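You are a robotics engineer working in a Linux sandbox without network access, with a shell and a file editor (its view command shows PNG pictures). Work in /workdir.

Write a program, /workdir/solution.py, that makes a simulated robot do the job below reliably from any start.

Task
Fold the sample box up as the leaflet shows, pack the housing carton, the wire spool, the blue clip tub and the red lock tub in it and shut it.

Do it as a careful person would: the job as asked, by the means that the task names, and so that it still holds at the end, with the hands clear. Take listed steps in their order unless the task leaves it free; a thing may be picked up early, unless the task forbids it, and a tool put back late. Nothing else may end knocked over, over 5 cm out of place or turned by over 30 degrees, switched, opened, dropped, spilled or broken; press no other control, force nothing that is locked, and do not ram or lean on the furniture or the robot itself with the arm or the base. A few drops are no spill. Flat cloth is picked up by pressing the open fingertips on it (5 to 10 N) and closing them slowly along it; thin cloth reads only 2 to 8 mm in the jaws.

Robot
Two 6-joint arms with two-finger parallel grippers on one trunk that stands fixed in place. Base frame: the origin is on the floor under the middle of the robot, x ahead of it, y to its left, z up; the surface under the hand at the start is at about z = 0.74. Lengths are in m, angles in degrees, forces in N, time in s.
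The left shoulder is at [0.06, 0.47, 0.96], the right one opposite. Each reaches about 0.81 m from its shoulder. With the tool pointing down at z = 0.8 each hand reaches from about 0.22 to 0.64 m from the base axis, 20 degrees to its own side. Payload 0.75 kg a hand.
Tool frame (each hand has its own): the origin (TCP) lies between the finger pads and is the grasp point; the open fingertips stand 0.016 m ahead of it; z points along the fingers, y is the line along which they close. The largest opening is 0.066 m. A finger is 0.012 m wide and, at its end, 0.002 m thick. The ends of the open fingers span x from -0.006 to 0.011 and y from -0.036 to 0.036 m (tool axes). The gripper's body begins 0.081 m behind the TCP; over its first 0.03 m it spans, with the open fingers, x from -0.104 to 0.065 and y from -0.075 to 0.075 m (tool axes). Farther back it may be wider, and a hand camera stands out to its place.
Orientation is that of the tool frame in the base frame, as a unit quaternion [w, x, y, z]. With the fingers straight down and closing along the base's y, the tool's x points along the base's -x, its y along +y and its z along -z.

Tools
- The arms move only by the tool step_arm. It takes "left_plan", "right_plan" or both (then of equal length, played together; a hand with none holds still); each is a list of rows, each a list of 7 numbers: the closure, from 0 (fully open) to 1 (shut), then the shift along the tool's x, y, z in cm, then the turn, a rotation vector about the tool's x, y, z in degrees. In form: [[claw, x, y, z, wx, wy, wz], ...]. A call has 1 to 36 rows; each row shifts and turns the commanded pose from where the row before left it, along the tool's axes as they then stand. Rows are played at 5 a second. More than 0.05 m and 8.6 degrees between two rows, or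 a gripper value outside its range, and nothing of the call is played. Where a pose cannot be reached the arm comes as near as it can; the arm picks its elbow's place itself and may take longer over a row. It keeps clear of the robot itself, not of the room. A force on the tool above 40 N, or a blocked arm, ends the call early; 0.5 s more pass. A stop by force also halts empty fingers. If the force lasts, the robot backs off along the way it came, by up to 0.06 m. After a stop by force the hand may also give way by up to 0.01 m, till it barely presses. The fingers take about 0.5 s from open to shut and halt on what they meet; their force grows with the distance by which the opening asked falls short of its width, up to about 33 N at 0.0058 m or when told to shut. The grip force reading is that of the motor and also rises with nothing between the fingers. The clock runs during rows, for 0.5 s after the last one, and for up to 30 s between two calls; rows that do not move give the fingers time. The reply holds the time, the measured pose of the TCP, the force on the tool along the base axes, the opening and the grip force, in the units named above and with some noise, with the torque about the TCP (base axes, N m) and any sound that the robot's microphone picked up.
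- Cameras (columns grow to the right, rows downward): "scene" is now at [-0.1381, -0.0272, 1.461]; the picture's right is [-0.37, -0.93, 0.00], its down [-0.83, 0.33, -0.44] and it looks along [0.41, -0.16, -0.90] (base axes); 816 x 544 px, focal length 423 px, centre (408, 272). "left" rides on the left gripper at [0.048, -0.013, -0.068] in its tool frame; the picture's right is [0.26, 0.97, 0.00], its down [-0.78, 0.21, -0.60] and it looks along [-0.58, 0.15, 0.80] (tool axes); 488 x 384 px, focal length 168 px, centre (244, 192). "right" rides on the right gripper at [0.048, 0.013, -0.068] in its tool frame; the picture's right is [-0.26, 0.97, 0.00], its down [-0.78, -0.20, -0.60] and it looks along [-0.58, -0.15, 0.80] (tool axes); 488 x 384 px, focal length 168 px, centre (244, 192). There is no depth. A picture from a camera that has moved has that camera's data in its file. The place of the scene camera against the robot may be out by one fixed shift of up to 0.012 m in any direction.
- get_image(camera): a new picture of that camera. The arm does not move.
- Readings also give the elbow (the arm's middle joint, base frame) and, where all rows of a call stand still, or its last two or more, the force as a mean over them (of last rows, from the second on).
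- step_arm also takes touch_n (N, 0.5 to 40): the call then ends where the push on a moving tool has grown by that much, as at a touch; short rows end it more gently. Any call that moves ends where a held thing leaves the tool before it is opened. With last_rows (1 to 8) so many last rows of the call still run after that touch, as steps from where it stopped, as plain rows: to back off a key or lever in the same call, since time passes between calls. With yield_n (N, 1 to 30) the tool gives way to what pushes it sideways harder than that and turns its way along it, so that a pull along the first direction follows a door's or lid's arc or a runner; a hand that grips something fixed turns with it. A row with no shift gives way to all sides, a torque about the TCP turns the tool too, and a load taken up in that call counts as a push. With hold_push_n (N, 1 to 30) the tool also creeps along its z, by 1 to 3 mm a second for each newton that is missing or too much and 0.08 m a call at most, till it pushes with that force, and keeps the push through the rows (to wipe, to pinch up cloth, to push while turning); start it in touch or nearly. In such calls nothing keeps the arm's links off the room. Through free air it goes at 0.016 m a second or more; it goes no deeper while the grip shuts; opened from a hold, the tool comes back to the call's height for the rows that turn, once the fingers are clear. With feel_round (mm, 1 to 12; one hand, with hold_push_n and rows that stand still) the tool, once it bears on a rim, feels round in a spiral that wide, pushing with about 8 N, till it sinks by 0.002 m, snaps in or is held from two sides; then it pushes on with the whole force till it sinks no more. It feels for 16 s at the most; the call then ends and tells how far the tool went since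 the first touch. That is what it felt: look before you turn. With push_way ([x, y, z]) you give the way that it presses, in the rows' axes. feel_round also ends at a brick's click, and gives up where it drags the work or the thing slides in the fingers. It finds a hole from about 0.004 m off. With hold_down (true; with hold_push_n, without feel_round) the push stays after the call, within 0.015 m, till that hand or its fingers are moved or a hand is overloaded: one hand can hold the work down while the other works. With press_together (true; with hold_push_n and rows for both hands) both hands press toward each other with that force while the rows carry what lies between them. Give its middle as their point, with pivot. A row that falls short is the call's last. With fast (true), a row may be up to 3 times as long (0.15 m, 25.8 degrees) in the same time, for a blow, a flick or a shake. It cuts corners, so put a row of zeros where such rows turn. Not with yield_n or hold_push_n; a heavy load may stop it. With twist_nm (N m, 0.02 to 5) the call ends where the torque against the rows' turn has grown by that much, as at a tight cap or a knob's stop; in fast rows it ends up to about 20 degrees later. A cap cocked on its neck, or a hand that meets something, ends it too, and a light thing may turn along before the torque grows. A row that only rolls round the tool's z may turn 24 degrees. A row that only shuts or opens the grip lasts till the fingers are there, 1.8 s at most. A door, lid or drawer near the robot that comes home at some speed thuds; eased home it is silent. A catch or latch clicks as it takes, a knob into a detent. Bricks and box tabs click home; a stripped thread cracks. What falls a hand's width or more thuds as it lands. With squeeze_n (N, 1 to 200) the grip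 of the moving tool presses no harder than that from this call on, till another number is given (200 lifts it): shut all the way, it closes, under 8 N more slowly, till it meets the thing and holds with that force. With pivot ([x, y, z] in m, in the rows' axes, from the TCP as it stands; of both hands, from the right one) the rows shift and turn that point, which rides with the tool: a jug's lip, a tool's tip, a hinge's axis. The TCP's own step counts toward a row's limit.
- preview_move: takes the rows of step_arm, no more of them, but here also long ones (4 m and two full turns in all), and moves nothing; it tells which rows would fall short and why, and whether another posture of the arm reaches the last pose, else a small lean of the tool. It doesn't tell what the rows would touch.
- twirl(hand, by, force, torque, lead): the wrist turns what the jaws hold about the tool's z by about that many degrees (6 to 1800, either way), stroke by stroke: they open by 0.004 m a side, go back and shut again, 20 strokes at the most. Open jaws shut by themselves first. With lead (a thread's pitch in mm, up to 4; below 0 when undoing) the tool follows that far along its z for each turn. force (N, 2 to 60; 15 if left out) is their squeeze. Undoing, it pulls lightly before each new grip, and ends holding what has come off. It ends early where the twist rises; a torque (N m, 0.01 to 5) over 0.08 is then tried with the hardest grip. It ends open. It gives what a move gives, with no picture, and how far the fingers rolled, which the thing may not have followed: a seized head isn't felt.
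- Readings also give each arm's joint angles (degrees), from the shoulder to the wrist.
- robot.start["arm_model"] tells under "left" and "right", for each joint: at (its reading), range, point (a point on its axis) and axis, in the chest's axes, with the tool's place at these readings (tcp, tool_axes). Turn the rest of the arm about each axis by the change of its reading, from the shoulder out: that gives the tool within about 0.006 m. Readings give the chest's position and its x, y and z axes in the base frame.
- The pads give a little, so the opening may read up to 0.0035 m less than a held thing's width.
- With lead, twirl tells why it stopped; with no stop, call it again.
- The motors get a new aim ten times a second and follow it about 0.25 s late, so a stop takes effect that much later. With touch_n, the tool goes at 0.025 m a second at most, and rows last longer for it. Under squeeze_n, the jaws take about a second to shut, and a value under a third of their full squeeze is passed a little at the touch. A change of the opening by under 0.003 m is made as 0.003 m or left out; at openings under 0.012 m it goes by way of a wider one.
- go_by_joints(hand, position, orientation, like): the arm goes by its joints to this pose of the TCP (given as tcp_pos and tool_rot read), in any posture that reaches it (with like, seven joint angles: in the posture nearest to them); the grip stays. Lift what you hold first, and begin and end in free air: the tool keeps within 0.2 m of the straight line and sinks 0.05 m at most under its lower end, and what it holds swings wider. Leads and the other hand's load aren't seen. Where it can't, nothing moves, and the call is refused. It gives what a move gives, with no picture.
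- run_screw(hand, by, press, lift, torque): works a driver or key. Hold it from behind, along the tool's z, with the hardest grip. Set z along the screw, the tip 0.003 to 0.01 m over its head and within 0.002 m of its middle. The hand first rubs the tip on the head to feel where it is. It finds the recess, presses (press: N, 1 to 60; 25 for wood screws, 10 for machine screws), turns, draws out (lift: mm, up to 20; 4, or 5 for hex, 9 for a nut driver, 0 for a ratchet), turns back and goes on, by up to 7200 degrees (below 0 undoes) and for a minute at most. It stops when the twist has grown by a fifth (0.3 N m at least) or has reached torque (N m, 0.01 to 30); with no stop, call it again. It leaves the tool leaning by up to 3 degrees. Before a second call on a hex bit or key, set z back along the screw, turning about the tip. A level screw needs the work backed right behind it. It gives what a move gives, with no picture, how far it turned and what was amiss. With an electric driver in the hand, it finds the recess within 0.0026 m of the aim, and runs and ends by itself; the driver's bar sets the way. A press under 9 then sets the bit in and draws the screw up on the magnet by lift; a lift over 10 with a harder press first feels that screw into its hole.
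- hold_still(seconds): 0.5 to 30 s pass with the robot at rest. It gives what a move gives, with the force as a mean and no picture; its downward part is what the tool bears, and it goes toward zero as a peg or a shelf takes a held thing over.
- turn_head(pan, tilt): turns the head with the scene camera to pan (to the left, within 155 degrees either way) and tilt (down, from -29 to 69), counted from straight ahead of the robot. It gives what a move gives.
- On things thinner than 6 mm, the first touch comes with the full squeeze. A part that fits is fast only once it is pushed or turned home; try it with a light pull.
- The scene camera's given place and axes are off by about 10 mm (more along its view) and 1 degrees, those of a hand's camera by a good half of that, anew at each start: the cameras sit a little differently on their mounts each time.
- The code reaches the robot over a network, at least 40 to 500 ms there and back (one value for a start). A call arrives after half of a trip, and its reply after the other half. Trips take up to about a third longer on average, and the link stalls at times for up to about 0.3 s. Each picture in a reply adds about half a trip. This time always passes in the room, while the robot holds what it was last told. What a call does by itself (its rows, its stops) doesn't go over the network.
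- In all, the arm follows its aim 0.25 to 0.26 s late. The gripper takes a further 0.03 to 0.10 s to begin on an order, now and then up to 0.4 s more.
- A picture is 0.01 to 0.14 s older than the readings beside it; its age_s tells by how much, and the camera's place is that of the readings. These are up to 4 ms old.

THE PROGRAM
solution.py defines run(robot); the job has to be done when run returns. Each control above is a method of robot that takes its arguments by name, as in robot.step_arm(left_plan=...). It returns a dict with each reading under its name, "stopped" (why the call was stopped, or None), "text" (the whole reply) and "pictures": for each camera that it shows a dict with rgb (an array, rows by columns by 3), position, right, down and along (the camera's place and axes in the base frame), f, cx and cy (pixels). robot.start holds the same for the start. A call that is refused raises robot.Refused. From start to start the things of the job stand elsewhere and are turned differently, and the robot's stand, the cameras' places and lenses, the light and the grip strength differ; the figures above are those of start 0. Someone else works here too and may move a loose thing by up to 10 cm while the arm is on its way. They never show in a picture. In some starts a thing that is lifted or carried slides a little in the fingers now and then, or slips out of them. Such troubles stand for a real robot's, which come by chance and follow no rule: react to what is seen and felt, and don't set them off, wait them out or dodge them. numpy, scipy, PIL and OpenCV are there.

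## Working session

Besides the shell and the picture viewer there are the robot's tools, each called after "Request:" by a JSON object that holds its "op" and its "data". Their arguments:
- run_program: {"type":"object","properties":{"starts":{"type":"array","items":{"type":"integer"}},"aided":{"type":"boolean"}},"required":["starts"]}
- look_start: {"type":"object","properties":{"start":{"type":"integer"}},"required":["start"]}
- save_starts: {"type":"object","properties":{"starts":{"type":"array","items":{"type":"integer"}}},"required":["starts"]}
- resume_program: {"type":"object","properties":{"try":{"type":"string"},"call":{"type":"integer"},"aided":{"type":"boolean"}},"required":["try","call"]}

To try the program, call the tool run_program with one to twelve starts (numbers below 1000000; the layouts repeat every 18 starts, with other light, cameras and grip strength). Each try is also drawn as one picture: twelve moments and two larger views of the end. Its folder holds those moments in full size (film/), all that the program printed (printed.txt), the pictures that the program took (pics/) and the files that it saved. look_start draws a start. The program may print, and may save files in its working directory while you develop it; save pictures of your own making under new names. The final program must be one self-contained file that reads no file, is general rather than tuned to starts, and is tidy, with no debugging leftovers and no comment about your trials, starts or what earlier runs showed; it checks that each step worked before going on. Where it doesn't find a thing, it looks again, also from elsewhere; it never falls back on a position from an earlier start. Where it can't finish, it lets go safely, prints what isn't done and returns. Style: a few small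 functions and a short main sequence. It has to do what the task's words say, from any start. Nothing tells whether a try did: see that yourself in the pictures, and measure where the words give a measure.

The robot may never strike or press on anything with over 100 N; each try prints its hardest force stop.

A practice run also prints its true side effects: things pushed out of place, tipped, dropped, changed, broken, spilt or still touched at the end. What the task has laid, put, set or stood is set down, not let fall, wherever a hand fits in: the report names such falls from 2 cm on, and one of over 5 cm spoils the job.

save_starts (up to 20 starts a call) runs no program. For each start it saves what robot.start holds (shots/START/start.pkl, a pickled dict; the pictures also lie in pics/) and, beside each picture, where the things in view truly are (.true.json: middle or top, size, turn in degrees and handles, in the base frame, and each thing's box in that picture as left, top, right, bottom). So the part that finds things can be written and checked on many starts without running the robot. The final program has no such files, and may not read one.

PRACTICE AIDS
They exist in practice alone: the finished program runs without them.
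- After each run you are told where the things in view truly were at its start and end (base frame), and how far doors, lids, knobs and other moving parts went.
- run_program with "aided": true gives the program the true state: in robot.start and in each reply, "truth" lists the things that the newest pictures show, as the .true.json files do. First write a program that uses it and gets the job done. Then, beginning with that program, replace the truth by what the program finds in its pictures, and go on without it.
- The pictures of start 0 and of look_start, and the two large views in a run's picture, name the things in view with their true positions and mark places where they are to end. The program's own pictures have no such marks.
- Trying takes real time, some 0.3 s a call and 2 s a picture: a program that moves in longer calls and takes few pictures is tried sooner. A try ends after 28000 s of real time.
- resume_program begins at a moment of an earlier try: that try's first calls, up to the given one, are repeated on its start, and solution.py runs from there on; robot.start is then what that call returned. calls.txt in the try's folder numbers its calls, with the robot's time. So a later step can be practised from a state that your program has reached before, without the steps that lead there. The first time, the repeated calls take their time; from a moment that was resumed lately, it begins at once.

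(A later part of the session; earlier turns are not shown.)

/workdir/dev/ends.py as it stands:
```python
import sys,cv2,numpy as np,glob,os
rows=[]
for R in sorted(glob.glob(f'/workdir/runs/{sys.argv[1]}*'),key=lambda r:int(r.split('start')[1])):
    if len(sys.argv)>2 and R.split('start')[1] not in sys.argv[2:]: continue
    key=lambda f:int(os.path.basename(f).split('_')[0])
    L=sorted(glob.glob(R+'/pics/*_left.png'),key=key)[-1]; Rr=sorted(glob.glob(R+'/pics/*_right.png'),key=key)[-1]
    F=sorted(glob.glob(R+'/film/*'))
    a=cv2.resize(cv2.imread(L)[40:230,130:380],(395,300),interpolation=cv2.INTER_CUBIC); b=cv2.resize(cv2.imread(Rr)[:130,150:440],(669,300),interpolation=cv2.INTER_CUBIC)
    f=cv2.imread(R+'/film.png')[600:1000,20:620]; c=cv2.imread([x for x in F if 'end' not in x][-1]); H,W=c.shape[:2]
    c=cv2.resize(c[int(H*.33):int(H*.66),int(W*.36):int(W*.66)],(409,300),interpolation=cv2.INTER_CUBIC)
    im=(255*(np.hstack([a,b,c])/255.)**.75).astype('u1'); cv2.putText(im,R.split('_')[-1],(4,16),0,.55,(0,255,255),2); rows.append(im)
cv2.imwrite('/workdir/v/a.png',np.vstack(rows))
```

Request:
{"op": "run_program", "data": {"starts": [5508], "aided": true}}

```text
start 5508: the program ran to its end; ended at 112 s after 57 calls; force stops 0; side effects: none; picture: runs/104_start5508/film.png
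truly, at the start (base frame, m): sample box middle [0.339, -0.216, 0.741], turned -167.0 degrees; housing carton middle [0.286, 0.046, 0.751], turned -101.0 degrees; sample box inside top [0.34, -0.218, 0.743], turned -167.0 degrees; wire spool middle [0.492, 0.062, 0.751], turned -16.0 degrees; blue clip tub middle [0.525, -0.127, 0.751], turned 113.0 degrees; red lock tub middle [0.368, 0.114, 0.751], turned 20.0 degrees; black test lead middle [0.348, 0.229, 0.743]; sample box inner wall middle [0.304, -0.062, 0.741], turned to 0.0 degrees (shut 90.0, open 0.0); black lead plug middle [0.467, 0.206, 0.746], turned -90.0 degrees; sample box wall top middle [0.31, -0.088, 0.741], turned to -0.0 degrees (shut 90.0, open 0.0); sample box left front ear middle [0.423, -0.087, 0.741], turned to -0.0 degrees (shut 90.0, open 0.0); sample box front wall middle [0.316, -0.114, 0.741], turned to -0.0 degrees (shut 90.0, open 0.0); black lead plug middle [0.467, 0.252, 0.746], turned -90.0 degrees; sample box left side middle [0.447, -0.192, 0.741], turned to 0.0 degrees (shut 90.0, open 0.0); sample box back wall middle [0.363, -0.319, 0.741], turned to -0.0 degrees (shut 90.0, open 0.0); sample box right side middle [0.232, -0.241, 0.741], turned to 0.0 degrees (shut 90.0, open 0.0)
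truly, at the end (base frame, m): sample box middle [0.339, -0.216, 0.741], turned -167.0 degrees; housing carton middle [0.526, 0.137, 0.751], turned 148.0 degrees; sample box inside top [0.34, -0.218, 0.743], turned -167.0 degrees; wire spool middle [0.492, 0.062, 0.751], turned -16.0 degrees; blue clip tub middle [0.525, -0.127, 0.751], turned 113.0 degrees; red lock tub middle [0.368, 0.114, 0.751], turned 20.0 degrees; sample box right lid wing middle [0.288, -0.442, 0.741], turned to 0.0 degrees (shut 90.0, open 0.0); sample box right back ear middle [0.256, -0.343, 0.741], turned to 0.0 degrees (shut 90.0, open 0.0); red test lead middle [0.348, 0.327, 0.743]; sample box lid middle [0.385, -0.416, 0.741], turned to 0.0 degrees (shut 90.0, open 0.0); sample box back wall middle [0.363, -0.319, 0.741], turned to -0.0 degrees (shut 90.0, open 0.0); sample box right side middle [0.232, -0.241, 0.741], turned to 0.0 degrees (shut 90.0, open 0.0); sample box lid flap middle [0.407, -0.51, 0.741], turned to 0.0 degrees (shut 90.0, open 0.0); green lead plug middle [0.467, 0.402, 0.746], turned -90.0 degrees; black test lead middle [0.348, 0.229, 0.743]; red lead plug middle [0.467, 0.35, 0.746], turned -90.0 degrees
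truly, parts that move: sample box inner wall turns from 90 (shut) to 0 (open) degrees: 0 at the start, 0 to 0 on the way, 0 at the end; sample box wall top turns from 90 (shut) to 0 (open) degrees: -0 at the start, -0 to -0 on the way, -0 at the end; sample box left front ear turns from 90 (shut) to 0 (open) degrees: -0 at the start, -0 to -0 on the way, -0 at the end; sample box front wall turns from 90 (shut) to 0 (open) degrees: -0 at the start, -0 to -0 on the way, -0 at the end; sample box left side turns from 90 (shut) to 0 (open) degrees: 0 at the start, 0 to 0 on the way, 0 at the end; sample box back wall turns from 90 (shut) to 0 (open) degrees: -0 at the start, -0 to -0 on the way, -0 at the end; sample box right side turns from 90 (shut) to 0 (open) degrees: 0 at the start, 0 to 0 on the way, 0 at the end; sample box left back ear turns from 90 (shut) to 0 (open) degrees: 0 at the start, 0 to 0 on the way, 0 at the end
0 cramped False trouble: the hand did not get down round the housing carton above aim 38.0 tool z [ 0.3  -0.22 -0.93] at [523. 138. 740.]
1 cramped True held, opening 38.7 tool z [ 0.31  0.11 -0.94] at [523. 137. 740.]
```

```bash
cd /workdir && cp solution.py dev/stub_cramped3.py && cp keep/v8.py solution.py && diff keep/v7.py solution.py; python3 -B -c "import solution; print(solution.run)"; grep -n "^import\|^from\|open(\|truth" solution.py; awk 'length>100' solution.py | wc -l
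```

```text
858a859
>         self.cramped = set()
1008c1009
<     return shift(z=7 + 0.4 * abs(tilt)) @ turn(X, lean) @ turn(Y, tilt) @ tip(-1)
---
>     return shift(z=7 + min(4, 0.4 * abs(tilt))) @ turn(X, lean) @ turn(Y, tilt) @ tip(-1)
1035a1037,1042
>     def roomier_side(self, pose):
>         """1 or -1: the way along the pose's x that leads away from bulky things."""
>         cells = (apply(pose, [45 * X, -45 * X]) - PLAN[0, 0])[..., 1::-1] / CELL
>         ahead, behind = sample(self.headroom, cells)
>         return 1 if ahead > behind else -1
> 
1037c1044,1047
<         """How to turn the hand on a part, and hold it, so that it can be taken to the goal."""
---
>         """How to turn the hand on a part, and hold it, so that it can be taken to the goal.
> 
>         Where the hand did not get down round the part, it leans away from bulky things.
>         """
1051,1052c1061,1065
<         for tilts, lean, pose in product([[0], [10, -10]], leans, poses):
<             for hold in [holding(lean, tilt) for tilt in tilts]:
---
>         cramped = name in self.cramped
>         choices = [[15], [8], [0], [-10]] if cramped else [[0], [10, -10]]
>         for tilts, lean, pose in product(choices, leans, poses):
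>             side = self.roomier_side(pose) if cramped else 1
>             for hold in [holding(lean, side * tilt) for tilt in tilts]:
1079,1080c1092,1097
<         self.move(arm, Step(shift(z=35) @ pose @ hold), Step(pose @ hold, pace=10), Step(rows=2))
<         need(arm.pose[2, 3] < arm.aim[2, 3] + 7, f"a finger came down on the {name}")
---
>         gap = min(OPEN, 2 * PARTS[name][0][1] + 20) if name in self.cramped else None
>         self.move(arm, Step(shift(z=35) @ pose @ hold, gap), Step(pose @ hold, pace=10),
>                   Step(rows=2))
>         if arm.pose[2, 3] > arm.aim[2, 3] + 7:
>             self.cramped ^= {name}
>             raise Trouble(f"the hand did not get down round the {name}")
1082a1100
>         self.cramped.discard(name)
<function run at 0x7f45f8edf7e0>
5:from collections import namedtuple
6:from contextlib import suppress
7:from itertools import product
9:import cv2
10:import numpy as np
11:from scipy.optimize import least_squares
12:from scipy.spatial.transform import Rotation
0
```

```bash
cd /workdir && python3 dev/ends.py 101 5601 5702 5811 5908; cmp solution.py keep/v8.py && echo same
```

```text
same
```

View /workdir/v/a.png

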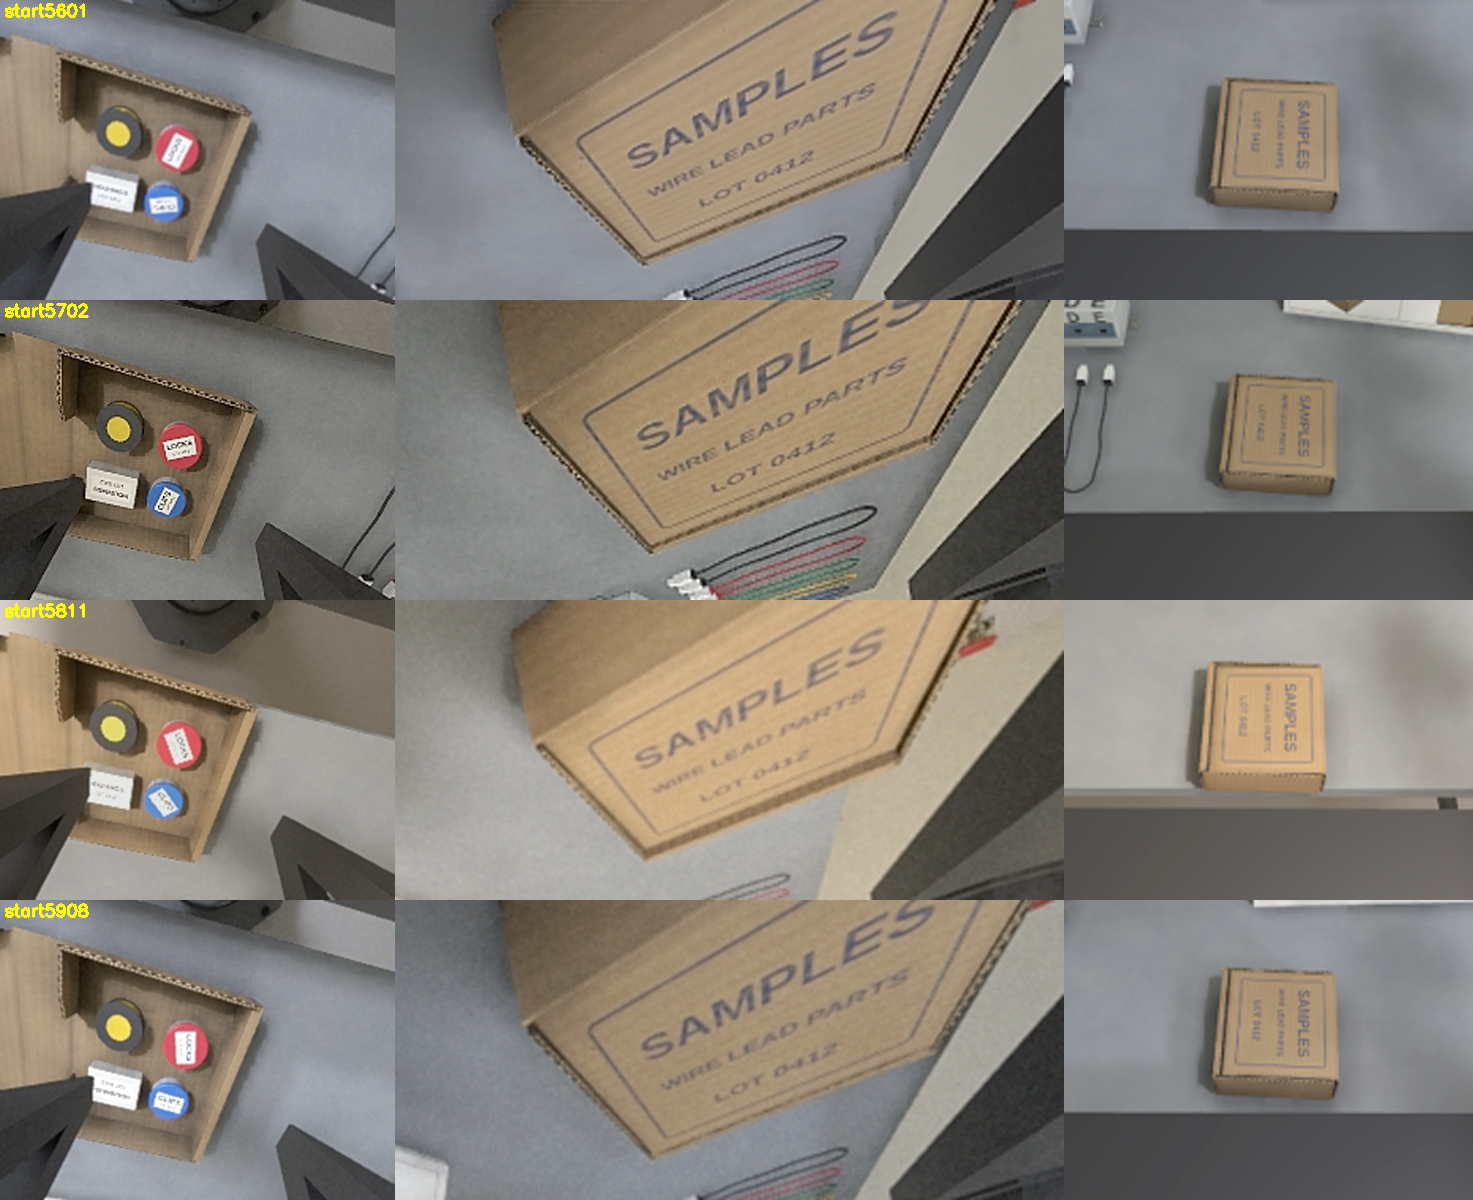

